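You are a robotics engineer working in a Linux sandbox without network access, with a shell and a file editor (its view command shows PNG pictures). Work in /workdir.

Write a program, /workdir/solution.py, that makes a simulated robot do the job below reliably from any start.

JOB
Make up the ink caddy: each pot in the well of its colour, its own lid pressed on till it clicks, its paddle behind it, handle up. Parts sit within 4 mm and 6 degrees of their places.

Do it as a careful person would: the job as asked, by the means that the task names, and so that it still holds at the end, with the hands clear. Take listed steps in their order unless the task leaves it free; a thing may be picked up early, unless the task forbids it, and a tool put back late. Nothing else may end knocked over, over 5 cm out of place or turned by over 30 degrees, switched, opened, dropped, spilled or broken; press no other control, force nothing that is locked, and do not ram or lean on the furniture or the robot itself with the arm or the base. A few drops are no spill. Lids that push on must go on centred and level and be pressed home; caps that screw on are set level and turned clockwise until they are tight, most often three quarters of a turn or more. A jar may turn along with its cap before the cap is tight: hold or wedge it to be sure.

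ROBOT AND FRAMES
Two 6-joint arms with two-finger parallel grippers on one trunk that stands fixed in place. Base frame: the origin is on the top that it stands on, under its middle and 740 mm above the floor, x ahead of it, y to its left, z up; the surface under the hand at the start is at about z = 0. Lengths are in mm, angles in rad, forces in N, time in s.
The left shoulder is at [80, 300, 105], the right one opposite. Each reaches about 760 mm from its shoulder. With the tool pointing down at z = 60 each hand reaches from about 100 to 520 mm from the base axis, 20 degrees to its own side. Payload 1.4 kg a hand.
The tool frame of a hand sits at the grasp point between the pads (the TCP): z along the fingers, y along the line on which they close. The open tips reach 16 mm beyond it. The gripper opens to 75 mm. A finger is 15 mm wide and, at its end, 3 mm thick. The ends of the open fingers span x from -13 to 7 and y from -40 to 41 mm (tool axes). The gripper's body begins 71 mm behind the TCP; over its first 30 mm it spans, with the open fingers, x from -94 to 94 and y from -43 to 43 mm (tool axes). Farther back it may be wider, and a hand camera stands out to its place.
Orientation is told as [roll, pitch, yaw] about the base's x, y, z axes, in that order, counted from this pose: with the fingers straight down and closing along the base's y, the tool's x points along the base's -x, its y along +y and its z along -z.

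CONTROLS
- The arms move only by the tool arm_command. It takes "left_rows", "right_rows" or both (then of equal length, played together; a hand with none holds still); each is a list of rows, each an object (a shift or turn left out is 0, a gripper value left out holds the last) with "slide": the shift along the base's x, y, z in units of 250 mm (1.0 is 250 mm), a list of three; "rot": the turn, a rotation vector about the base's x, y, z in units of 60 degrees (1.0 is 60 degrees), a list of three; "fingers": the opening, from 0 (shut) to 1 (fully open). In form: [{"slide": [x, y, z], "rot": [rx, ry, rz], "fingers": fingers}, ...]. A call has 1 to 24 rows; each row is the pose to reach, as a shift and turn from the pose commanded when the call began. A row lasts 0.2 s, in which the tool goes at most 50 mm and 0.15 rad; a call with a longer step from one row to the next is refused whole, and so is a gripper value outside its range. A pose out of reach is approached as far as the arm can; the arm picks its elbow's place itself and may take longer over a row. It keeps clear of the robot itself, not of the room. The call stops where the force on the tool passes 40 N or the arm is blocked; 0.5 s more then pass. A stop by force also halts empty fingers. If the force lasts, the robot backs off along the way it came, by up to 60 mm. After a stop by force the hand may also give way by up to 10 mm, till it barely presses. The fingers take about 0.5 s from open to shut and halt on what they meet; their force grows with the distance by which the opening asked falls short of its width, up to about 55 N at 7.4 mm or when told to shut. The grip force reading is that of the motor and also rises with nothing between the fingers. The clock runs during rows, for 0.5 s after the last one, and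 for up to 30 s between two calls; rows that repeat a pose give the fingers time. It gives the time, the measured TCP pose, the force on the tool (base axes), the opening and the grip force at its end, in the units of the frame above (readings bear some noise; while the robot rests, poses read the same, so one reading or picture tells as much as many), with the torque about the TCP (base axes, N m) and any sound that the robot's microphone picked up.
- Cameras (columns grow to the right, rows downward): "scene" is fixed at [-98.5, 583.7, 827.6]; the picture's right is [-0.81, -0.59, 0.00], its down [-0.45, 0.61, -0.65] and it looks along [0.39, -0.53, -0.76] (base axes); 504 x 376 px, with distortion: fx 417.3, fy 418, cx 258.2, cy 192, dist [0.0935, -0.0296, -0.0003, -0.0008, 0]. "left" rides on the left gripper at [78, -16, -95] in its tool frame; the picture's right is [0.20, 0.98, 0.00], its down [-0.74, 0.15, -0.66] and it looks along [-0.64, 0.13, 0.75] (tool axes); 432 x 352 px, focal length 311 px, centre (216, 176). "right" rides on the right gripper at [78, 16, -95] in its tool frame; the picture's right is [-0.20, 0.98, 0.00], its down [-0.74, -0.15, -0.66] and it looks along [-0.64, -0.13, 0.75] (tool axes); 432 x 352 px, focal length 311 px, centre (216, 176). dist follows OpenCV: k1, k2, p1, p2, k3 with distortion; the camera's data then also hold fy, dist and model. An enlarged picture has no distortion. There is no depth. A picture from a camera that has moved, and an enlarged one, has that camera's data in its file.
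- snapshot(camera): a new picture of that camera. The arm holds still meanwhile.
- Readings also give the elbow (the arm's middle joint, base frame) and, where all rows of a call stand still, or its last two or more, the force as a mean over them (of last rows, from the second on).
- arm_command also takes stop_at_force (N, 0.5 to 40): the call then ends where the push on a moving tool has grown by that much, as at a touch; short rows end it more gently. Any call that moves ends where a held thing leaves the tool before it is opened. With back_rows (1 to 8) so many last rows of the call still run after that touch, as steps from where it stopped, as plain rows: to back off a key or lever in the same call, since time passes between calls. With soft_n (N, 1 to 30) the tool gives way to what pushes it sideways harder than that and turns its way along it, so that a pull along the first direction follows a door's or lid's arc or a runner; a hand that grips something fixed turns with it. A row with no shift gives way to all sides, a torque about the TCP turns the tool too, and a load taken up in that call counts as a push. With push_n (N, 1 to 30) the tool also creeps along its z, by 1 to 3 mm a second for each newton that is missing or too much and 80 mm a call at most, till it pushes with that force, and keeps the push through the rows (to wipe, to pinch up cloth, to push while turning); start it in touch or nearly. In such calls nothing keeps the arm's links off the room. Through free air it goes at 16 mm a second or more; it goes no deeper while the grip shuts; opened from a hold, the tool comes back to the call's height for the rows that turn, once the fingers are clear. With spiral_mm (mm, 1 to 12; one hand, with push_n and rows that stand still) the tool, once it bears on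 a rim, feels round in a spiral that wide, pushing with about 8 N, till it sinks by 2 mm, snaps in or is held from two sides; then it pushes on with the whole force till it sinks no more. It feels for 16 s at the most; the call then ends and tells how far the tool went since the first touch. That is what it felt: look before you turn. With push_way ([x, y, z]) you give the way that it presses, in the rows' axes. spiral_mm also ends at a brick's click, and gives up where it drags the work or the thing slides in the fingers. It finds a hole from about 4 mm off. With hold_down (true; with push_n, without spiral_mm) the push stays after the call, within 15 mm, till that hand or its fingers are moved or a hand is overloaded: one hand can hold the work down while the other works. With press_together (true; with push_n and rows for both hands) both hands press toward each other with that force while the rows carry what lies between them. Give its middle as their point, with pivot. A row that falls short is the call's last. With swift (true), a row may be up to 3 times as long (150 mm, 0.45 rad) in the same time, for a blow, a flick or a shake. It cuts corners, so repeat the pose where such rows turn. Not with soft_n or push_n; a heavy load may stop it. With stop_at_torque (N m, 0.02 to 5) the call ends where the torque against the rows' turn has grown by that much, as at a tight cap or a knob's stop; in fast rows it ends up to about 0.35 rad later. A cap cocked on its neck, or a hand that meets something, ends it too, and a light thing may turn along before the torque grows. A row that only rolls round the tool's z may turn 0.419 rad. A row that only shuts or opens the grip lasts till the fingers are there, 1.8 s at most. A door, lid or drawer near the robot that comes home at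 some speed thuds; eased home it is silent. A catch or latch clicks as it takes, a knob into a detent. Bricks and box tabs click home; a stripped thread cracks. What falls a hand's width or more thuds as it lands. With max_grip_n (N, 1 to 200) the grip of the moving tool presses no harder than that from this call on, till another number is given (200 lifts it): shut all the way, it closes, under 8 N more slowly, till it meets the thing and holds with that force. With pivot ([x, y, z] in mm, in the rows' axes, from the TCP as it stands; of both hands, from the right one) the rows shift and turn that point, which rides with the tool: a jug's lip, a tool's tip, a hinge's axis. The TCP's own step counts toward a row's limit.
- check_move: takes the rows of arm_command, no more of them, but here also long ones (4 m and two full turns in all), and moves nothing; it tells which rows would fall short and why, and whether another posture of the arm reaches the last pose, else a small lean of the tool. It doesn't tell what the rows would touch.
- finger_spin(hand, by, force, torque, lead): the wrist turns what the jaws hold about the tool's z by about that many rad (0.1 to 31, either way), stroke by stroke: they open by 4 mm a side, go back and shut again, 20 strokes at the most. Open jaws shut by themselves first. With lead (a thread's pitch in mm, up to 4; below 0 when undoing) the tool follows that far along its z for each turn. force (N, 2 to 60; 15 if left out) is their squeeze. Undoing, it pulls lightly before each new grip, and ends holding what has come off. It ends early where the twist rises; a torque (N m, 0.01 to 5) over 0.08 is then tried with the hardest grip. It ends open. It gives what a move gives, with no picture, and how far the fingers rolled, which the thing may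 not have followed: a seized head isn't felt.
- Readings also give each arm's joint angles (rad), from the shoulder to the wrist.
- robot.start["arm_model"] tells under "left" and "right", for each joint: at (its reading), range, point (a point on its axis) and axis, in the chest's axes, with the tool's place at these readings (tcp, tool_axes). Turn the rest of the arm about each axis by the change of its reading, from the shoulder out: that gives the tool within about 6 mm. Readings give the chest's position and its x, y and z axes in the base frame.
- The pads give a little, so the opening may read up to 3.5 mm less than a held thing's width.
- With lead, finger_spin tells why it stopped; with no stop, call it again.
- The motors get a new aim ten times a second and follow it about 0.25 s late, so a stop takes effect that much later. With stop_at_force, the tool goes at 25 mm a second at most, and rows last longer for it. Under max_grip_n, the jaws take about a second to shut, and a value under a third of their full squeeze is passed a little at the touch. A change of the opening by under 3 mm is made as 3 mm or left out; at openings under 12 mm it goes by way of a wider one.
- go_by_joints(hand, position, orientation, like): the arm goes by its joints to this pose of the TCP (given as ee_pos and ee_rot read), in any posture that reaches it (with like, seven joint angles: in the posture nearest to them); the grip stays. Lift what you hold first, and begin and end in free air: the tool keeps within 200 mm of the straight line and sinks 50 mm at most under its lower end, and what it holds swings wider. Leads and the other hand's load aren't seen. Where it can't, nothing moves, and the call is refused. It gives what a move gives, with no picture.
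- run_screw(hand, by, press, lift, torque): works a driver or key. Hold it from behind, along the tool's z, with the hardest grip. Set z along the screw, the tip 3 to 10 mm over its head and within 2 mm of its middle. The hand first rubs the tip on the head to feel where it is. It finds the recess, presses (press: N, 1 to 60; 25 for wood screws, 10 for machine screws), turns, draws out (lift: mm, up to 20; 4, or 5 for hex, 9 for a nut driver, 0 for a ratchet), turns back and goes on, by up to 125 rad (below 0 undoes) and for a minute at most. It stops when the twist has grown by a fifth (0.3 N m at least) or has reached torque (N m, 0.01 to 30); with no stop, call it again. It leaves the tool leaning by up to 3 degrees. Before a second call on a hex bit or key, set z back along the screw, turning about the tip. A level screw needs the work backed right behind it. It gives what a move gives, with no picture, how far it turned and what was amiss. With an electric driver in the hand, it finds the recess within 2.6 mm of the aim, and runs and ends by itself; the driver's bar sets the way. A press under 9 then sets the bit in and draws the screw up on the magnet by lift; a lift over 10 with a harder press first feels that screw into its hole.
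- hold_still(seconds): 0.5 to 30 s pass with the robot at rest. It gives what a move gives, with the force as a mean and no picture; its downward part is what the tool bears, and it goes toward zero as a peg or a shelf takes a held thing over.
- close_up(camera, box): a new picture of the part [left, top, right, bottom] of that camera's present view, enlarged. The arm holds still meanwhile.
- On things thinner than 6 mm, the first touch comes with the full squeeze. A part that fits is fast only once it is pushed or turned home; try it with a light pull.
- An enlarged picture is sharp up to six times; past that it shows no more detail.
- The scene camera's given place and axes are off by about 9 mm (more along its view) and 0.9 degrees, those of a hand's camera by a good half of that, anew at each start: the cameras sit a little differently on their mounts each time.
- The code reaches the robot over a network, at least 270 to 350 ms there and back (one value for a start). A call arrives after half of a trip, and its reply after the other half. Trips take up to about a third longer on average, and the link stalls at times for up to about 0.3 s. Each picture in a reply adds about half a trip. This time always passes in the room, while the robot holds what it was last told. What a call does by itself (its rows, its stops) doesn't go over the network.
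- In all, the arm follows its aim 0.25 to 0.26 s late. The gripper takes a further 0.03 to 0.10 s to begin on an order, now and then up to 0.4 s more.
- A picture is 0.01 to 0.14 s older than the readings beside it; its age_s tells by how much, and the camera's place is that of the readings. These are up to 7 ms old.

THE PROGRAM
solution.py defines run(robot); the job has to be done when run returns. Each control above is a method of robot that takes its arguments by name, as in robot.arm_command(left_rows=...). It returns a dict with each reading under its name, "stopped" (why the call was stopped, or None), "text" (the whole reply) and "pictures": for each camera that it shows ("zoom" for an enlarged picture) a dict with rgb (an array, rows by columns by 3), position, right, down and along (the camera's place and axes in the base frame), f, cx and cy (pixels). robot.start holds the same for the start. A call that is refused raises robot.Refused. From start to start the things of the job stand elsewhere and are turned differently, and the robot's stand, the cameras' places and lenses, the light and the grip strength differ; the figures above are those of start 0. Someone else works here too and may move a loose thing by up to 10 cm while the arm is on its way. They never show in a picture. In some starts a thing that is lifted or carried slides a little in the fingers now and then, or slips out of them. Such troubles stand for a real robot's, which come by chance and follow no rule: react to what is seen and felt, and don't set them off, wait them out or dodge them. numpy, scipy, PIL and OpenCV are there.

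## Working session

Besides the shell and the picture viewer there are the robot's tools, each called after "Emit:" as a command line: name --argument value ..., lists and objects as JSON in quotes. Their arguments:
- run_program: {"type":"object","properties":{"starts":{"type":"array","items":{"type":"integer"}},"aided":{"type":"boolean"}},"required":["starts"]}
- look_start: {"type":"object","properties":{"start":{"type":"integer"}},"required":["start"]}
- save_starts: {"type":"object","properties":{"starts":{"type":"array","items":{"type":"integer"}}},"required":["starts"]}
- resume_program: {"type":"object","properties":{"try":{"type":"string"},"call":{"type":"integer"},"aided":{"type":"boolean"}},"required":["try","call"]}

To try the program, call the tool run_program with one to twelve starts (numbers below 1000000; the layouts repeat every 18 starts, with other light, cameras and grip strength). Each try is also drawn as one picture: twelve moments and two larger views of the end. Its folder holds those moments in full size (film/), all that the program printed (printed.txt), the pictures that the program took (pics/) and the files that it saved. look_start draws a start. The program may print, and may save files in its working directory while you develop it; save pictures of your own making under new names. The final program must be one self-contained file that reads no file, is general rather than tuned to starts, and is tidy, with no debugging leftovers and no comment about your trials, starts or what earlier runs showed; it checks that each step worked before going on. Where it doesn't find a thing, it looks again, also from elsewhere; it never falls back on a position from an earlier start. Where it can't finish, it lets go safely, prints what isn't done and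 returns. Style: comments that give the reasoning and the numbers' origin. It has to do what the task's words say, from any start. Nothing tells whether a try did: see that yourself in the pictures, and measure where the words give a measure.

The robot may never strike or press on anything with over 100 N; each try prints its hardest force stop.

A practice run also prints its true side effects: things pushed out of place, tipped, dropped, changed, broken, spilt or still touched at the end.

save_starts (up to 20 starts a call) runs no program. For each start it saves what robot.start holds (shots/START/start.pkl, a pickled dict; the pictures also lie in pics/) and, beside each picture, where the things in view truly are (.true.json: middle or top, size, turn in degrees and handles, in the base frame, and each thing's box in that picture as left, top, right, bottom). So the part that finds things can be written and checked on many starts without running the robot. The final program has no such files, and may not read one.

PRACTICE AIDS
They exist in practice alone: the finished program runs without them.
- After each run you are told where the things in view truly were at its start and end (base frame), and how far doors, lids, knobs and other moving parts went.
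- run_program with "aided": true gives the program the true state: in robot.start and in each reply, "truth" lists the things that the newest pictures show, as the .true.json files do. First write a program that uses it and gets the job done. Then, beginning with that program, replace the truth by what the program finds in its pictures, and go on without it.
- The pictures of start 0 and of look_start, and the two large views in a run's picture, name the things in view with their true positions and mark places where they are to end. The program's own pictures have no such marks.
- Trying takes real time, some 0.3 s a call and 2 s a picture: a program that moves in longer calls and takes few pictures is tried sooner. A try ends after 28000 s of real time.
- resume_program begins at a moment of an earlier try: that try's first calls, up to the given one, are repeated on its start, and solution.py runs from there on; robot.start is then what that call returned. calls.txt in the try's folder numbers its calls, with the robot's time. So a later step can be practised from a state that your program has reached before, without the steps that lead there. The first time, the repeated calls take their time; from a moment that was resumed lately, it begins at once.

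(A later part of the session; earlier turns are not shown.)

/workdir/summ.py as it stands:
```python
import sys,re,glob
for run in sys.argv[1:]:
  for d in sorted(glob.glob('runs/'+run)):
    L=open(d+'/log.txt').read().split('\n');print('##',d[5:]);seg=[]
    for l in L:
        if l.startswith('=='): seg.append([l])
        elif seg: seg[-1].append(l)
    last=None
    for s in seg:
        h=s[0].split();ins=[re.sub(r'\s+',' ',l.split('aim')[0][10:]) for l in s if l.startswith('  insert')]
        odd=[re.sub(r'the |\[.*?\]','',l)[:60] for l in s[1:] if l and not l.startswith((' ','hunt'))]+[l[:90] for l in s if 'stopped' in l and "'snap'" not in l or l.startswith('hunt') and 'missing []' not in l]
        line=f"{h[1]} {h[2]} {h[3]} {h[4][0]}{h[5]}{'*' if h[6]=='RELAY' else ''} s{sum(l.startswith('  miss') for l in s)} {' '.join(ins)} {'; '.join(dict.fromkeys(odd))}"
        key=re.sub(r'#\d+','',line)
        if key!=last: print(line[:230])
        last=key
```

Emit:
run_program --starts '[55,62,72,77,78,79,82,83,87,89]'

```text
start 55: the program ran to its end; ended at 1345 s after 648 calls; force stops 0; side effects: none; picture: runs/034_start55/film.png
truly, at the start (base frame, mm): ink caddy middle [308.0, -19.0, 25.0], turned -90.0 degrees; blue ink pot middle [383.0, 342.0, 35.0], turned -73.0 degrees; blue ink paddle middle [412.0, -366.0, 59.0], turned -90.0 degrees; yellow ink pot middle [234.0, 358.0, 35.0], turned 33.0 degrees; yellow ink paddle middle [412.0, -228.0, 59.0], turned -90.0 degrees; red ink pot middle [336.0, 408.0, 35.0], turned -46.0 degrees; red ink paddle middle [412.0, -320.0, 59.0], turned -90.0 degrees; white ink pot middle [391.0, 266.0, 35.0], turned -73.0 degrees; white ink paddle middle [415.0, -412.0, 59.0],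 turned -90.0 degrees; black ink pot middle [281.0, 264.0, 35.0], turned -73.0 degrees; black ink paddle middle [412.0, -273.0, 59.0], turned -90.0 degrees; blue pot lid middle [331.0, -398.0, 16.0], turned -90.0 degrees; yellow pot lid middle [331.0, -242.0, 16.0], turned -90.0 degrees; red pot lid middle [251.0, -280.0, 16.0], turned -90.0 degrees; white pot lid middle [331.0, -320.0, 16.0], turned -90.0 degrees; black pot lid middle [242.0, -379.0, 16.0], turned -23.0 degrees
truly, at the end (base frame, mm): ink caddy middle [308.0, -19.0, 25.0], turned -90.0 degrees; blue ink pot middle [293.0, 111.0, 40.0], turned -158.0 degrees; blue ink paddle middle [355.0, 109.0, 64.0], turned -90.0 degrees; yellow ink pot middle [294.0, 46.0, 40.0], turned -30.0 degrees; yellow ink paddle middle [355.0, 46.0, 64.0], turned -90.0 degrees; red ink pot middle [294.0, -18.0, 40.0], turned -149.0 degrees; red ink paddle middle [356.0, -19.0, 64.0], turned -90.0 degrees; white ink pot middle [292.0, -81.0, 40.0], turned -145.0 degrees; white ink paddle middle [356.0, -82.0, 64.0], turned -90.0 degrees; black ink pot middle [291.0, -148.0, 40.0], turned -172.0 degrees; black ink paddle middle [355.0, -146.0, 64.0], turned -90.0 degrees; blue pot lid middle [293.0, 111.0, 62.0], turned 35.0 degrees; yellow pot lid middle [294.0, 46.0, 62.0], turned -114.0 degrees; red pot lid middle [294.0, -18.0, 62.0], turned 18.0 degrees; white pot lid middle [292.0, -81.0, 62.0], turned 50.0 degrees; black pot lid middle [291.0, -148.0, 62.0], turned 109.0 degrees

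start 62: the program ran to its end; ended at 1402 s after 654 calls; force stops 0; side effects: none; picture: runs/034_start62/film.png
truly, at the start (base frame, mm): ink caddy middle [328.0, 3.0, 25.0], turned -85.0 degrees; blue ink pot middle [384.0, 331.0, 35.0], turned -171.0 degrees; blue ink paddle middle [382.0, -402.0, 59.0], turned -91.0 degrees; yellow ink pot middle [282.0, 359.0, 35.0], turned -88.0 degrees; yellow ink paddle middle [384.0, -264.0, 59.0], turned -91.0 degrees; red ink pot middle [386.0, 393.0, 35.0], turned -88.0 degrees; red ink paddle middle [383.0, -356.0, 59.0], turned -91.0 degrees; white ink pot middle [391.0, 243.0, 35.0], turned -88.0 degrees; white ink paddle middle [381.0, -448.0, 59.0], turned -91.0 degrees; black ink pot middle [285.0, 269.0, 35.0], turned -88.0 degrees; black ink paddle middle [384.0, -310.0, 59.0], turned -91.0 degrees; blue pot lid middle [300.0, -433.0, 16.0], turned -91.0 degrees; yellow pot lid middle [304.0, -277.0, 16.0], turned -91.0 degrees; red pot lid middle [209.0, -316.0, 16.0], turned -118.0 degrees; white pot lid middle [302.0, -355.0, 16.0], turned -91.0 degrees; black pot lid middle [221.0, -393.0, 16.0], turned -91.0 degrees
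truly, at the end (base frame, mm): ink caddy middle [328.0, 3.0, 25.0], turned -85.0 degrees; blue ink pot middle [302.0, 130.0, 40.0], turned 111.0 degrees; blue ink paddle middle [364.0, 134.0, 64.0], turned -85.0 degrees; yellow ink pot middle [308.0, 66.0, 40.0], turned -173.0 degrees; yellow ink paddle middle [369.0, 70.0, 64.0], turned -85.0 degrees; red ink pot middle [313.0, 3.0, 40.0], turned 149.0 degrees; red ink paddle middle [376.0, 8.0, 64.0], turned -85.0 degrees; white ink pot middle [318.0, -64.0, 40.0], turned -152.0 degrees; white ink paddle middle [382.0, -56.0, 64.0], turned -85.0 degrees; black ink pot middle [325.0, -127.0, 40.0], turned 132.0 degrees; black ink paddle middle [387.0, -120.0, 64.0], turned -85.0 degrees; blue pot lid middle [302.0, 130.0, 62.0], turned 123.0 degrees; yellow pot lid middle [308.0, 66.0, 62.0], turned -100.0 degrees; red pot lid middle [313.0, 3.0, 62.0], turned 10.0 degrees; white pot lid middle [318.0, -64.0, 62.0], turned 64.0 degrees; black pot lid middle [325.0, -127.0, 62.0], turned 44.0 degrees

start 72: the program ran to its end; ended at 1337 s after 629 calls; force stops 0; side effects: none; picture: runs/034_start72/film.png
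truly, at the start (base frame, mm): ink caddy middle [354.0, -8.0, 25.0], turned -99.0 degrees; blue ink pot middle [398.0, 354.0, 35.0], turned -106.0 degrees; blue ink paddle middle [412.0, -366.0, 59.0], turned -90.0 degrees; yellow ink pot middle [295.0, 430.0, 35.0], turned -106.0 degrees; yellow ink paddle middle [412.0, -227.0, 59.0], turned -90.0 degrees; red ink pot middle [404.0, 430.0, 35.0], turned -106.0 degrees; red ink paddle middle [411.0, -321.0, 59.0], turned -90.0 degrees; white ink pot middle [363.0, 286.0, 35.0], turned -106.0 degrees; white ink paddle middle [415.0, -411.0, 59.0], turned -90.0 degrees; black ink pot middle [270.0, 344.0, 35.0], turned -106.0 degrees; black ink paddle middle [412.0, -273.0, 59.0], turned -90.0 degrees; blue pot lid middle [331.0, -398.0, 16.0], turned -90.0 degrees; yellow pot lid middle [331.0, -241.0, 16.0], turned -90.0 degrees; red pot lid middle [239.0, -287.0, 16.0], turned -63.0 degrees; white pot lid middle [331.0, -319.0, 16.0], turned -90.0 degrees; black pot lid middle [251.0, -360.0, 16.0], turned -90.0 degrees
truly, at the end (base frame, mm): ink caddy middle [354.0, -8.0, 25.0], turned -99.0 degrees; blue ink pot middle [359.0, 121.0, 40.0], turned 153.0 degrees; blue ink paddle middle [421.0, 111.0, 64.0], turned -99.0 degrees; yellow ink pot middle [349.0, 59.0, 40.0], turned 133.0 degrees; yellow ink paddle middle [411.0, 47.0, 64.0], turned -99.0 degrees; red ink pot middle [339.0, -4.0, 40.0], turned 144.0 degrees; red ink paddle middle [400.0, -15.0, 64.0], turned -99.0 degrees; white ink pot middle [330.0, -68.0, 40.0], turned 171.0 degrees; white ink paddle middle [394.0, -79.0, 64.0], turned -99.0 degrees; black ink pot middle [319.0, -132.0, 40.0], turned 128.0 degrees; black ink paddle middle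 [379.0, -141.0, 64.0], turned -99.0 degrees; blue pot lid middle [359.0, 121.0, 62.0], turned 55.0 degrees; yellow pot lid middle [349.0, 59.0, 62.0], turned -120.0 degrees; red pot lid middle [339.0, -4.0, 62.0], turned 40.0 degrees; white pot lid middle [330.0, -68.0, 62.0], turned 46.0 degrees; black pot lid middle [319.0, -132.0, 62.0], turned 13.0 degrees

start 77: the program ran to its end; ended at 100 s after 52 calls; force stops 0; side effects: none; picture: runs/034_start77/film.png
truly, at the start (base frame, mm): ink caddy middle [349.0, 4.0, 25.0], turned -87.0 degrees; blue ink pot middle [395.0, 319.0, 35.0], turned -93.0 degrees; blue ink paddle middle [402.0, -378.0, 59.0], turned -92.0 degrees; yellow ink pot middle [278.0, 371.0, 35.0], turned -93.0 degrees; yellow ink paddle middle [408.0, -240.0, 59.0], turned -92.0 degrees; red ink pot middle [384.0, 395.0, 35.0], turned -93.0 degrees; red ink paddle middle [404.0, -332.0, 59.0], turned -92.0 degrees; white ink pot middle [360.0, 225.0, 35.0], turned 160.0 degrees; white ink paddle middle [401.0, -424.0, 59.0], turned -92.0 degrees; black ink pot middle [289.0, 278.0, 35.0], turned 172.0 degrees; black ink paddle middle [406.0, -286.0, 59.0], turned -92.0 degrees; blue pot lid middle [320.0, -406.0, 16.0], turned -92.0 degrees; yellow pot lid middle [326.0, -250.0, 16.0], turned -92.0 degrees; red pot lid middle [245.0, -285.0, 16.0], turned -92.0 degrees; white pot lid middle [323.0, -328.0, 16.0], turned -92.0 degrees; black pot lid middle [241.0, -365.0, 16.0], turned -92.0 degrees
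truly, at the end (base frame, mm): ink caddy middle [402.0, -16.0, 25.0], turned -87.0 degrees; blue ink pot middle [395.0, 319.0, 35.0], turned -93.0 degrees; blue ink paddle middle [402.0, -378.0, 59.0], turned -92.0 degrees; yellow ink pot middle [278.0, 371.0, 35.0], turned -93.0 degrees; yellow ink paddle middle [408.0, -240.0, 59.0], turned -92.0 degrees; red ink pot middle [384.0, 395.0, 35.0], turned -93.0 degrees; red ink paddle middle [404.0, -332.0, 59.0], turned -92.0 degrees; white ink pot middle [360.0, 225.0, 35.0], turned 160.0 degrees; white ink paddle middle [401.0, -424.0, 59.0], turned -92.0 degrees; black ink pot middle [289.0, 278.0, 35.0], turned 172.0 degrees; black ink paddle middle [406.0, -286.0, 59.0], turned -92.0 degrees; blue pot lid middle [320.0, -406.0, 16.0], turned -92.0 degrees; yellow pot lid middle [326.0, -250.0, 16.0], turned -92.0 degrees; red pot lid middle [245.0, -285.0, 16.0], turned -92.0 degrees; white pot lid middle [323.0, -328.0, 16.0], turned -92.0 degrees; black pot lid middle [241.0, -365.0, 16.0], turned -92.0 degrees

start 78: the program ran to its end; ended at 1251 s after 600 calls; force stops 0; side effects: none; picture: runs/034_start78/film.png
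truly, at the start (base frame, mm): ink caddy middle [325.0, -46.0, 25.0], turned -77.0 degrees; blue ink pot middle [396.0, 281.0, 35.0], turned -96.0 degrees; blue ink paddle middle [398.0, -416.0, 59.0], turned -90.0 degrees; yellow ink pot middle [281.0, 339.0, 35.0], turned -96.0 degrees; yellow ink paddle middle [397.0, -278.0, 59.0], turned -90.0 degrees; red ink pot middle [389.0, 357.0, 35.0], turned -96.0 degrees; red ink paddle middle [398.0, -370.0, 59.0], turned -90.0 degrees; white ink pot middle [373.0, 208.0, 35.0], turned -96.0 degrees; white ink paddle middle [398.0, -462.0, 59.0], turned -90.0 degrees; black ink pot middle [271.0, 249.0, 35.0], turned -96.0 degrees; black ink paddle middle [397.0, -324.0, 59.0], turned -90.0 degrees; blue pot lid middle [317.0, -449.0, 16.0], turned -90.0 degrees; yellow pot lid middle [326.0, -288.0, 16.0], turned -25.0 degrees; red pot lid middle [236.0, -331.0, 16.0], turned -90.0 degrees; white pot lid middle [316.0, -371.0, 16.0], turned -90.0 degrees; black pot lid middle [236.0, -411.0, 16.0], turned -90.0 degrees
truly, at the end (base frame, mm): ink caddy middle [325.0, -46.0, 25.0], turned -77.0 degrees; blue ink pot middle [281.0, 76.0, 40.0], turned -163.0 degrees; blue ink paddle middle [341.0, 89.0, 64.0], turned -76.0 degrees; yellow ink pot middle [295.0, 12.0, 40.0], turned -169.0 degrees; yellow ink paddle middle [356.0, 27.0, 64.0], turned -77.0 degrees; red ink pot middle [309.0, -49.0, 40.0], turned -172.0 degrees; red ink paddle middle [370.0, -35.0, 64.0], turned -77.0 degrees; white ink pot middle [324.0, -112.0, 40.0], turned -88.0 degrees; white ink paddle middle [386.0, -97.0, 64.0], turned -76.0 degrees; black ink pot middle [339.0, -175.0, 40.0], turned 165.0 degrees; black ink paddle middle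 [400.0, -159.0, 64.0], turned -77.0 degrees; yellow pot lid middle [295.0, 12.0, 62.0], turned -43.0 degrees; red pot lid middle [309.0, -49.0, 62.0], turned 49.0 degrees; white pot lid middle [324.0, -112.0, 62.0], turned 75.0 degrees; black pot lid middle [339.0, -175.0, 62.0], turned 52.0 degrees; lid board middle [311.0, -371.0, 19.0], turned -90.0 degrees

start 79: the program ran to its end; ended at 1428 s after 671 calls; force stops 0; side effects: none; picture: runs/034_start79/film.png
truly, at the start (base frame, mm): ink caddy middle [366.0, -37.0, 25.0], turned -95.0 degrees; blue ink pot middle [403.0, 308.0, 35.0], turned -104.0 degrees; blue ink paddle middle [385.0, -435.0, 59.0], turned -91.0 degrees; yellow ink pot middle [298.0, 381.0, 35.0], turned -104.0 degrees; yellow ink paddle middle [386.0, -297.0, 59.0], turned -91.0 degrees; red ink pot middle [407.0, 384.0, 35.0], turned -104.0 degrees; red ink paddle middle [385.0, -389.0, 59.0], turned -91.0 degrees; white ink pot middle [370.0, 239.0, 35.0], turned -104.0 degrees; black ink pot middle [268.0, 309.0, 35.0], turned -85.0 degrees; black ink paddle middle [386.0, -343.0, 59.0], turned -91.0 degrees; yellow pot lid middle [305.0, -310.0, 16.0], turned -91.0 degrees; red pot lid middle [225.0, -347.0, 16.0], turned -91.0 degrees; white pot lid middle [304.0, -388.0, 16.0], turned -91.0 degrees; pot board middle [331.0, 326.0, 5.0], turned -104.0 degrees; lid board middle [299.0, -388.0, 19.0], turned -91.0 degrees; caddy leaflet middle [577.0, -69.0, 133.0], turned -86.0 degrees
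truly, at the end (base frame, mm): ink caddy middle [366.0, -37.0, 25.0], turned -95.0 degrees; blue ink pot middle [361.0, 93.0, 40.0], turned 171.0 degrees; blue ink paddle middle [427.0, 87.0, 64.0], turned -95.0 degrees; yellow ink pot middle [356.0, 28.0, 40.0], turned 157.0 degrees; yellow ink paddle middle [422.0, 22.0, 64.0], turned -95.0 degrees; red ink pot middle [352.0, -36.0, 40.0], turned 104.0 degrees; red ink paddle middle [416.0, -42.0, 64.0], turned -96.0 degrees; white ink pot middle [344.0, -100.0, 40.0], turned 174.0 degrees; white ink paddle middle [407.0, -105.0, 64.0], turned -95.0 degrees; black ink pot middle [339.0, -162.0, 40.0], turned 117.0 degrees; black ink paddle middle [402.0, -168.0, 64.0], turned -95.0 degrees; blue pot lid middle [361.0, 93.0, 62.0], turned 68.0 degrees; yellow pot lid middle [356.0, 28.0, 62.0], turned -99.0 degrees; red pot lid middle [352.0, -36.0, 62.0], turned 28.0 degrees; white pot lid middle [344.0, -100.0, 62.0], turned 44.0 degrees; black pot lid middle [339.0, -162.0, 62.0], turned 34.0 degrees

start 82: the program ran to its end; ended at 2622 s after 1163 calls; force stops 1, the hardest at 45 N; side effects: none; picture: runs/034_start82/film.png
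truly, at the start (base frame, mm): ink caddy middle [344.0, -41.0, 25.0], turned -97.0 degrees; blue ink pot middle [409.0, 295.0, 35.0], turned -99.0 degrees; blue ink paddle middle [396.0, -420.0, 59.0], turned -82.0 degrees; yellow ink pot middle [298.0, 359.0, 35.0], turned -99.0 degrees; yellow ink paddle middle [376.0, -283.0, 59.0], turned -82.0 degrees; red ink pot middle [392.0, 377.0, 35.0], turned -81.0 degrees; red ink paddle middle [389.0, -374.0, 59.0], turned -82.0 degrees; white ink pot middle [382.0, 224.0, 35.0], turned -99.0 degrees; white ink paddle middle [402.0, -465.0, 59.0], turned -82.0 degrees; black ink pot middle [283.0, 270.0, 35.0], turned -99.0 degrees; black ink paddle middle [383.0, -329.0, 59.0], turned -82.0 degrees; blue pot lid middle [333.0, -469.0, 16.0], turned -117.0 degrees; yellow pot lid middle [310.0, -290.0, 16.0], turned -117.0 degrees; red pot lid middle [228.0, -347.0, 16.0], turned 27.0 degrees; white pot lid middle [309.0, -386.0, 16.0], turned -82.0 degrees; black pot lid middle [235.0, -437.0, 16.0], turned -82.0 degrees
truly, at the end (base frame, mm): ink caddy middle [344.0, -41.0, 25.0], turned -97.0 degrees; blue ink pot middle [345.0, 89.0, 40.0], turned 176.0 degrees; blue ink paddle middle [411.0, 80.0, 64.0], turned -97.0 degrees; yellow ink pot middle [336.0, 26.0, 40.0], turned 164.0 degrees; yellow ink paddle middle [402.0, 16.0, 64.0], turned -97.0 degrees; red ink pot middle [329.0, -39.0, 40.0], turned -174.0 degrees; red ink paddle middle [394.0, -49.0, 64.0], turned -98.0 degrees; white ink pot middle [320.0, -103.0, 40.0], turned 176.0 degrees; white ink paddle middle [415.0, -464.0, 59.0], turned -79.0 degrees; black ink paddle middle [374.0, -173.0, 64.0], turned -97.0 degrees; blue pot lid middle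 [345.0, 89.0, 62.0], turned -4.0 degrees; yellow pot lid middle [336.0, 26.0, 62.0], turned -57.0 degrees; red pot lid middle [329.0, -39.0, 62.0], turned 149.0 degrees; white pot lid middle [315.0, -390.0, 16.0], turned -79.0 degrees; lid board middle [309.0, -391.0, 19.0], turned -79.0 degrees; pot board middle [335.0, 307.0, 5.0], turned -99.0 degrees

start 83: the program ran to its end; ended at 1476 s after 714 calls; force stops 0; side effects: none; picture: runs/034_start83/film.png
truly, at the start (base frame, mm): ink caddy middle [335.0, 105.0, 25.0], turned -88.0 degrees; blue ink pot middle [404.0, 454.0, 35.0], turned -81.0 degrees; blue ink paddle middle [394.0, -289.0, 59.0], turned -91.0 degrees; yellow ink pot middle [279.0, 479.0, 35.0], turned -81.0 degrees; yellow ink paddle middle [395.0, -151.0, 59.0], turned -91.0 degrees; red ink pot middle [389.0, 522.0, 35.0], turned -7.0 degrees; red ink paddle middle [394.0, -243.0, 59.0], turned -91.0 degrees; white ink pot middle [402.0, 378.0, 35.0], turned -81.0 degrees; white ink paddle middle [393.0, -335.0, 59.0], turned -91.0 degrees; black ink pot middle [293.0, 390.0, 35.0], turned -81.0 degrees; black ink paddle middle [395.0, -197.0, 59.0], turned -91.0 degrees; blue pot lid middle [312.0, -320.0, 16.0], turned -91.0 degrees; yellow pot lid middle [314.0, -164.0, 16.0], turned -91.0 degrees; red pot lid middle [233.0, -201.0, 16.0], turned -91.0 degrees; white pot lid middle [313.0, -242.0, 16.0], turned -91.0 degrees; black pot lid middle [232.0, -281.0, 16.0], turned -91.0 degrees
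truly, at the end (base frame, mm): ink caddy middle [335.0, 105.0, 25.0], turned -88.0 degrees; blue ink pot middle [315.0, 233.0, 40.0], turned -178.0 degrees; blue ink paddle middle [378.0, 233.0, 64.0], turned -88.0 degrees; yellow ink pot middle [319.0, 168.0, 40.0], turned 166.0 degrees; yellow ink paddle middle [383.0, 171.0, 64.0], turned -88.0 degrees; red ink pot middle [319.0, 105.0, 40.0], turned -125.0 degrees; red ink paddle middle [382.0, 105.0, 64.0], turned -88.0 degrees; white ink pot middle [321.0, 41.0, 40.0], turned -174.0 degrees; white ink paddle middle [388.0, 41.0, 64.0], turned -88.0 degrees; black ink pot middle [323.0, -25.0, 40.0], turned -149.0 degrees; black ink paddle middle [386.0, -21.0, 64.0], turned -87.0 degrees; blue pot lid middle [315.0, 233.0, 62.0], turned 109.0 degrees; yellow pot lid middle [319.0, 168.0, 62.0], turned -45.0 degrees; red pot lid middle [319.0, 105.0, 62.0], turned 2.0 degrees; white pot lid middle [321.0, 41.0, 62.0], turned -103.0 degrees; black pot lid middle [323.0, -25.0, 62.0], turned 17.0 degrees

start 87: the program ran to its end; ended at 1270 s after 612 calls; force stops 0; side effects: none; picture: runs/034_start87/film.png
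truly, at the start (base frame, mm): ink caddy middle [339.0, -48.0, 25.0], turned -95.0 degrees; blue ink pot middle [404.0, 309.0, 35.0], turned -84.0 degrees; blue ink paddle middle [411.0, -416.0, 59.0], turned -90.0 degrees; yellow ink pot middle [280.0, 341.0, 35.0], turned -84.0 degrees; yellow ink paddle middle [411.0, -278.0, 59.0], turned -90.0 degrees; red ink pot middle [381.0, 382.0, 35.0], turned -84.0 degrees; red ink paddle middle [411.0, -370.0, 59.0], turned -90.0 degrees; white ink pot middle [397.0, 233.0, 35.0], turned -84.0 degrees; white ink paddle middle [411.0, -462.0, 59.0], turned -90.0 degrees; black ink pot middle [289.0, 251.0, 35.0], turned -84.0 degrees; black ink paddle middle [411.0, -324.0, 59.0], turned -90.0 degrees; blue pot lid middle [343.0, -456.0, 16.0], turned 80.0 degrees; yellow pot lid middle [330.0, -292.0, 16.0], turned -90.0 degrees; red pot lid middle [250.0, -330.0, 16.0], turned -90.0 degrees; white pot lid middle [330.0, -370.0, 16.0], turned -90.0 degrees; black pot lid middle [251.0, -424.0, 16.0], turned 3.0 degrees
truly, at the end (base frame, mm): ink caddy middle [339.0, -48.0, 25.0], turned -95.0 degrees; blue ink pot middle [336.0, 82.0, 40.0], turned -171.0 degrees; blue ink paddle middle [397.0, 75.0, 64.0], turned -95.0 degrees; yellow ink pot middle [329.0, 18.0, 40.0], turned -179.0 degrees; yellow ink paddle middle [393.0, 12.0, 64.0], turned -94.0 degrees; red ink pot middle [324.0, -48.0, 40.0], turned -179.0 degrees; red ink paddle middle [385.0, -52.0, 64.0], turned -95.0 degrees; white ink pot middle [318.0, -110.0, 40.0], turned 170.0 degrees; white ink paddle middle [381.0, -115.0, 64.0], turned -95.0 degrees; black ink pot middle [314.0, -173.0, 40.0], turned 145.0 degrees; black ink paddle middle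 [375.0, -178.0, 64.0], turned -95.0 degrees; blue pot lid middle [336.0, 82.0, 62.0], turned 123.0 degrees; yellow pot lid middle [329.0, 18.0, 62.0], turned -122.0 degrees; red pot lid middle [324.0, -48.0, 62.0], turned 23.0 degrees; white pot lid middle [318.0, -110.0, 62.0], turned 50.0 degrees; black pot lid middle [314.0, -173.0, 62.0], turned 92.0 degrees

start 89: the program ran to its end; ended at 1470 s after 707 calls; force stops 0; side effects: none; picture: runs/034_start89/film.png
truly, at the start (base frame, mm): ink caddy middle [384.0, -10.0, 25.0], turned -98.0 degrees; blue ink pot middle [400.0, 325.0, 35.0], turned -85.0 degrees; blue ink paddle middle [402.0, -374.0, 59.0], turned -91.0 degrees; yellow ink pot middle [268.0, 373.0, 35.0], turned 84.0 degrees; yellow ink paddle middle [405.0, -236.0, 59.0], turned -91.0 degrees; red ink pot middle [370.0, 389.0, 35.0], turned -89.0 degrees; red ink paddle middle [402.0, -328.0, 59.0], turned -91.0 degrees; white ink pot middle [373.0, 239.0, 35.0], turned -89.0 degrees; white ink paddle middle [401.0, -420.0, 59.0], turned -91.0 degrees; black ink pot middle [267.0, 266.0, 35.0], turned -89.0 degrees; black ink paddle middle [404.0, -282.0, 59.0], turned -91.0 degrees; blue pot lid middle [320.0, -404.0, 16.0], turned -91.0 degrees; yellow pot lid middle [323.0, -248.0, 16.0], turned -91.0 degrees; red pot lid middle [242.0, -284.0, 16.0], turned -91.0 degrees; white pot lid middle [321.0, -326.0, 16.0], turned -91.0 degrees; black pot lid middle [240.0, -364.0, 16.0], turned -91.0 degrees
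truly, at the end (base frame, mm): ink caddy middle [384.0, -10.0, 25.0], turned -98.0 degrees; blue ink pot middle [387.0, 118.0, 40.0], turned -179.0 degrees; blue ink paddle middle [448.0, 110.0, 64.0], turned -98.0 degrees; yellow ink pot middle [378.0, 56.0, 40.0], turned -25.0 degrees; yellow ink paddle middle [440.0, 47.0, 64.0], turned -98.0 degrees; red ink pot middle [370.0, -8.0, 40.0], turned 168.0 degrees; red ink paddle middle [431.0, -16.0, 64.0], turned -98.0 degrees; white ink pot middle [359.0, -71.0, 40.0], turned -161.0 degrees; white ink paddle middle [423.0, -81.0, 64.0], turned -97.0 degrees; black ink pot middle [352.0, -135.0, 40.0], turned 158.0 degrees; black ink paddle middle [412.0, -144.0, 64.0], turned -98.0 degrees; blue pot lid middle [387.0, 118.0, 62.0], turned 62.0 degrees; yellow pot lid middle [378.0, 56.0, 62.0], turned -124.0 degrees; red pot lid middle [370.0, -8.0, 62.0], turned -2.0 degrees; white pot lid middle [359.0, -71.0, 62.0], turned 51.0 degrees; black pot lid middle [352.0, -135.0, 62.0], turned 28.0 degrees
```

```bash
cd /workdir; tail -n 30 runs/034_start77/log.txt | cut -c1-200; echo; python3 summ.py '034_start78' | cut -c1-170; grep -n "missing \['" runs/034_start78/log.txt | cut -c1-260
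```

```text
the left camera doesn't show its fingers clearly
the left camera doesn't show its fingers clearly
not done: blue pot, yellow pot, red pot, white pot, black pot, blue lid, yellow lid, red lid, white lid, black lid, blue paddle, yellow paddle, red paddle, white paddle, black paddle
END 52

## 034_start78
black pot #60 l10* s2 80 True [-0.3 -0.1 1.6]  
black pot #85 r10 s3 111 True [-0.3 -0.3 -1. ]  
white pot #116 l10* s2 134 True [0.4 0.1 1.8]  
white pot #139 r10 s0  white pot isn't seen where it was
white pot #148 l18 s3 176 True [-1.2 0.9 0.6]  
red pot #181 l10 s4 214 True [-0.8 0.6 0.2]  
yellow pot #219 l10 s3 240 True [-0.3 0.6 -0.3]  
blue pot #245 l10 s3 266 True [0.6 0.7 0.1]  
blue lid #271 r10 s3 294 True [-0.6 -0.3 0.5]  
yellow lid #299 r10 s3 323 True [-0.5 -0.4 0.6]  
red lid #328 r10 s3 351 True [-0.4 0. 0.5]  
white lid #356 r10 s3 382 True [-0.1 -0.6 0.4]  
black lid #387 r10 s4 415 True [-0.7 -0.3 0.2]  
blue paddle #420 r26 s3 450 True [ 1.8 0.3 -0.5]  
yellow paddle #455 r14 s3 481 True [ 0.2 -0.6 0.5]  
red paddle #486 r10 s3 518 True [ 2.1 0.7 -4.8]  
white paddle #523 r10 s2 543 True [-0.3 0.1 -0.1]  
black paddle #550 r10 s4 586 True [ 1.8 1.2 -1.8]  caddy is made up; END 600
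```

```bash
cd /workdir && python3 summ.py '034_start82' | cut -c1-230; grep -n "missing \['" runs/034_start82/log.txt | cut -c1-200
```

```text
## 034_start82
black pot #209 l10* s2 228 True [0. 1. 1.7]  
black pot #233 r10 s2 255 True [-0.2 -0.2 -0.8]  
white pot #261 l10* s2 279 True [-0.2 -0.8 1.6]  
white pot #284 r10 s2 307 True [ 0.2 -0.6 -0. ]  
red pot #312 l14 s3 341 True [ 0.2 -0.1 0.1]  
yellow pot #346 l10 s3 371 True [ 0.3 0.9 -0.2]  
blue pot #376 l10 s4 405 True [-0.3 0.4 -0. ]  
blue lid #410 r10* s0  right hand was held up on its way to 
blue lid #424 r14* s0  right hand was held up on its way to 
blue lid #434 r5* s0  right hand was held up on its way to ;   #446 stopped stopped in row 3 (right hand): the force on the tool passed its limit at 45;   #446 text ['stops so far: 1, the hardest at 45 N', 'stopped in row 3 (right
blue lid #449 r18* s0  right hand was held up on its way to ;   #450 stopped None {'stops so far': '1, the hardest at 45 N'};   #452 stopped None {'stops so far': '1, the hardest at 45 N'};   #454 stopped None {'stops so far': '1,
blue lid #459 r0* s0  right hand was held up on its way to ;   #460 stopped None {'stops so far': '1, the hardest at 45 N'};   #462 stopped None {'stops so far': '1, the hardest at 45 N'};   #463 stopped None {'stops so far': '1, 
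blue lid #467 r10* s0  right hand was held up on its way to ;   #468 stopped None {'stops so far': '1, the hardest at 45 N'};   #470 stopped None {'stops so far': '1, the hardest at 45 N'};   #472 stopped None {'stops so far': '1,
blue lid #482 r22* s3 506 True [0.6 2.3 1.6]    #483 stopped None {'stops so far': '1, the hardest at 45 N'};   #485 stopped None {'stops so far': '1, the hardest at 45 N'};   #487 stopped None {'stops so far': '1, the hardest at 
blue lid #511 l10 s4 542 True [0.5 0.4 0.5]    #512 stopped None {'stops so far': '1, the hardest at 45 N'};   #513 stopped None {'stops so far': '1, the hardest at 45 N'};   #514 stopped None {'stops so far': '1, the hardest at 4
yellow lid #547 r26 s5 579 True [-0.4 0.4 -0. ]    #548 stopped None {'stops so far': '1, the hardest at 45 N'};   #549 stopped None {'stops so far': '1, the hardest at 45 N'};   #551 stopped None {'stops so far': '1, the hardest 
red lid #584 r10 s3 607 True [ 0.1 -0.4 0.4]    #585 stopped None {'stops so far': '1, the hardest at 45 N'};   #586 stopped None {'stops so far': '1, the hardest at 45 N'};   #588 stopped None {'stops so far': '1, the hardest at 
black lid #612 r10 s3 639 True [-0.2 0.4 0.1]    #613 stopped None {'stops so far': '1, the hardest at 45 N'};   #614 stopped None {'stops so far': '1, the hardest at 45 N'};   #616 stopped None {'stops so far': '1, the hardest at
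blue paddle #644 r26* s3 670 True [ 0.7 0.2 -0.8]    #645 stopped None {'stops so far': '1, the hardest at 45 N'};   #647 stopped None {'stops so far': '1, the hardest at 45 N'};   #649 stopped None {'stops so far': '1, the hardes
blue paddle #675 l22 s5 721 True [ 0.2 0.2 -0.1]    #676 stopped None {'stops so far': '1, the hardest at 45 N'};   #677 stopped None {'stops so far': '1, the hardest at 45 N'};   #679 stopped None {'stops so far': '1, the hardest
yellow paddle #726 r26 s3 758 True [ 0.3 -0.1 -0.5]    #727 stopped None {'stops so far': '1, the hardest at 45 N'};   #728 stopped None {'stops so far': '1, the hardest at 45 N'};   #730 stopped None {'stops so far': '1, the hard
red paddle #763 r18 s2 786 True [0.5 1. 1.2]    #764 stopped None {'stops so far': '1, the hardest at 45 N'};   #766 stopped None {'stops so far': '1, the hardest at 45 N'};   #768 stopped None {'stops so far': '1, the hardest at 
black paddle #791 r10 s2 814 True [ 2. 0.7 -2.3]  white lid isn't found; white paddle isn't found; not done: white lid, white paddle; END 1163;   #792 stopped None {'stops so far': '1, the hardest at 45 N'};   #794 stopped None {'
5:hunt # 209 missing ['white paddle', 'white lid'] ['blue paddle [ 403.9 -418.5    8.1] 9', 'yellow paddle [ 392.6 -280.8    7.2] 9', 'red paddle [ 399.6 -373.4    7.7] 9', 'black paddle [ 394.7 -327.
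749:hunt # 990 missing ['white lid', 'white paddle'] ['white pot [ 333.2 -102.5   13.9] 14', 'blue lid [359.5  89.8  54.7] 55', 'yellow lid [350.1  26.4  55.5] 55', 'red lid [342.9 -38.7  55.1] 55', '
867:hunt # 1162 missing ['white lid', 'white paddle'] ['white pot [ 333.5 -102.7   13.7] 14', 'blue lid [359.6  89.7  54. ] 55', 'yellow lid [350.4  26.6  54.7] 55', 'red lid [343.6 -38.1  54.2] 55', 
```

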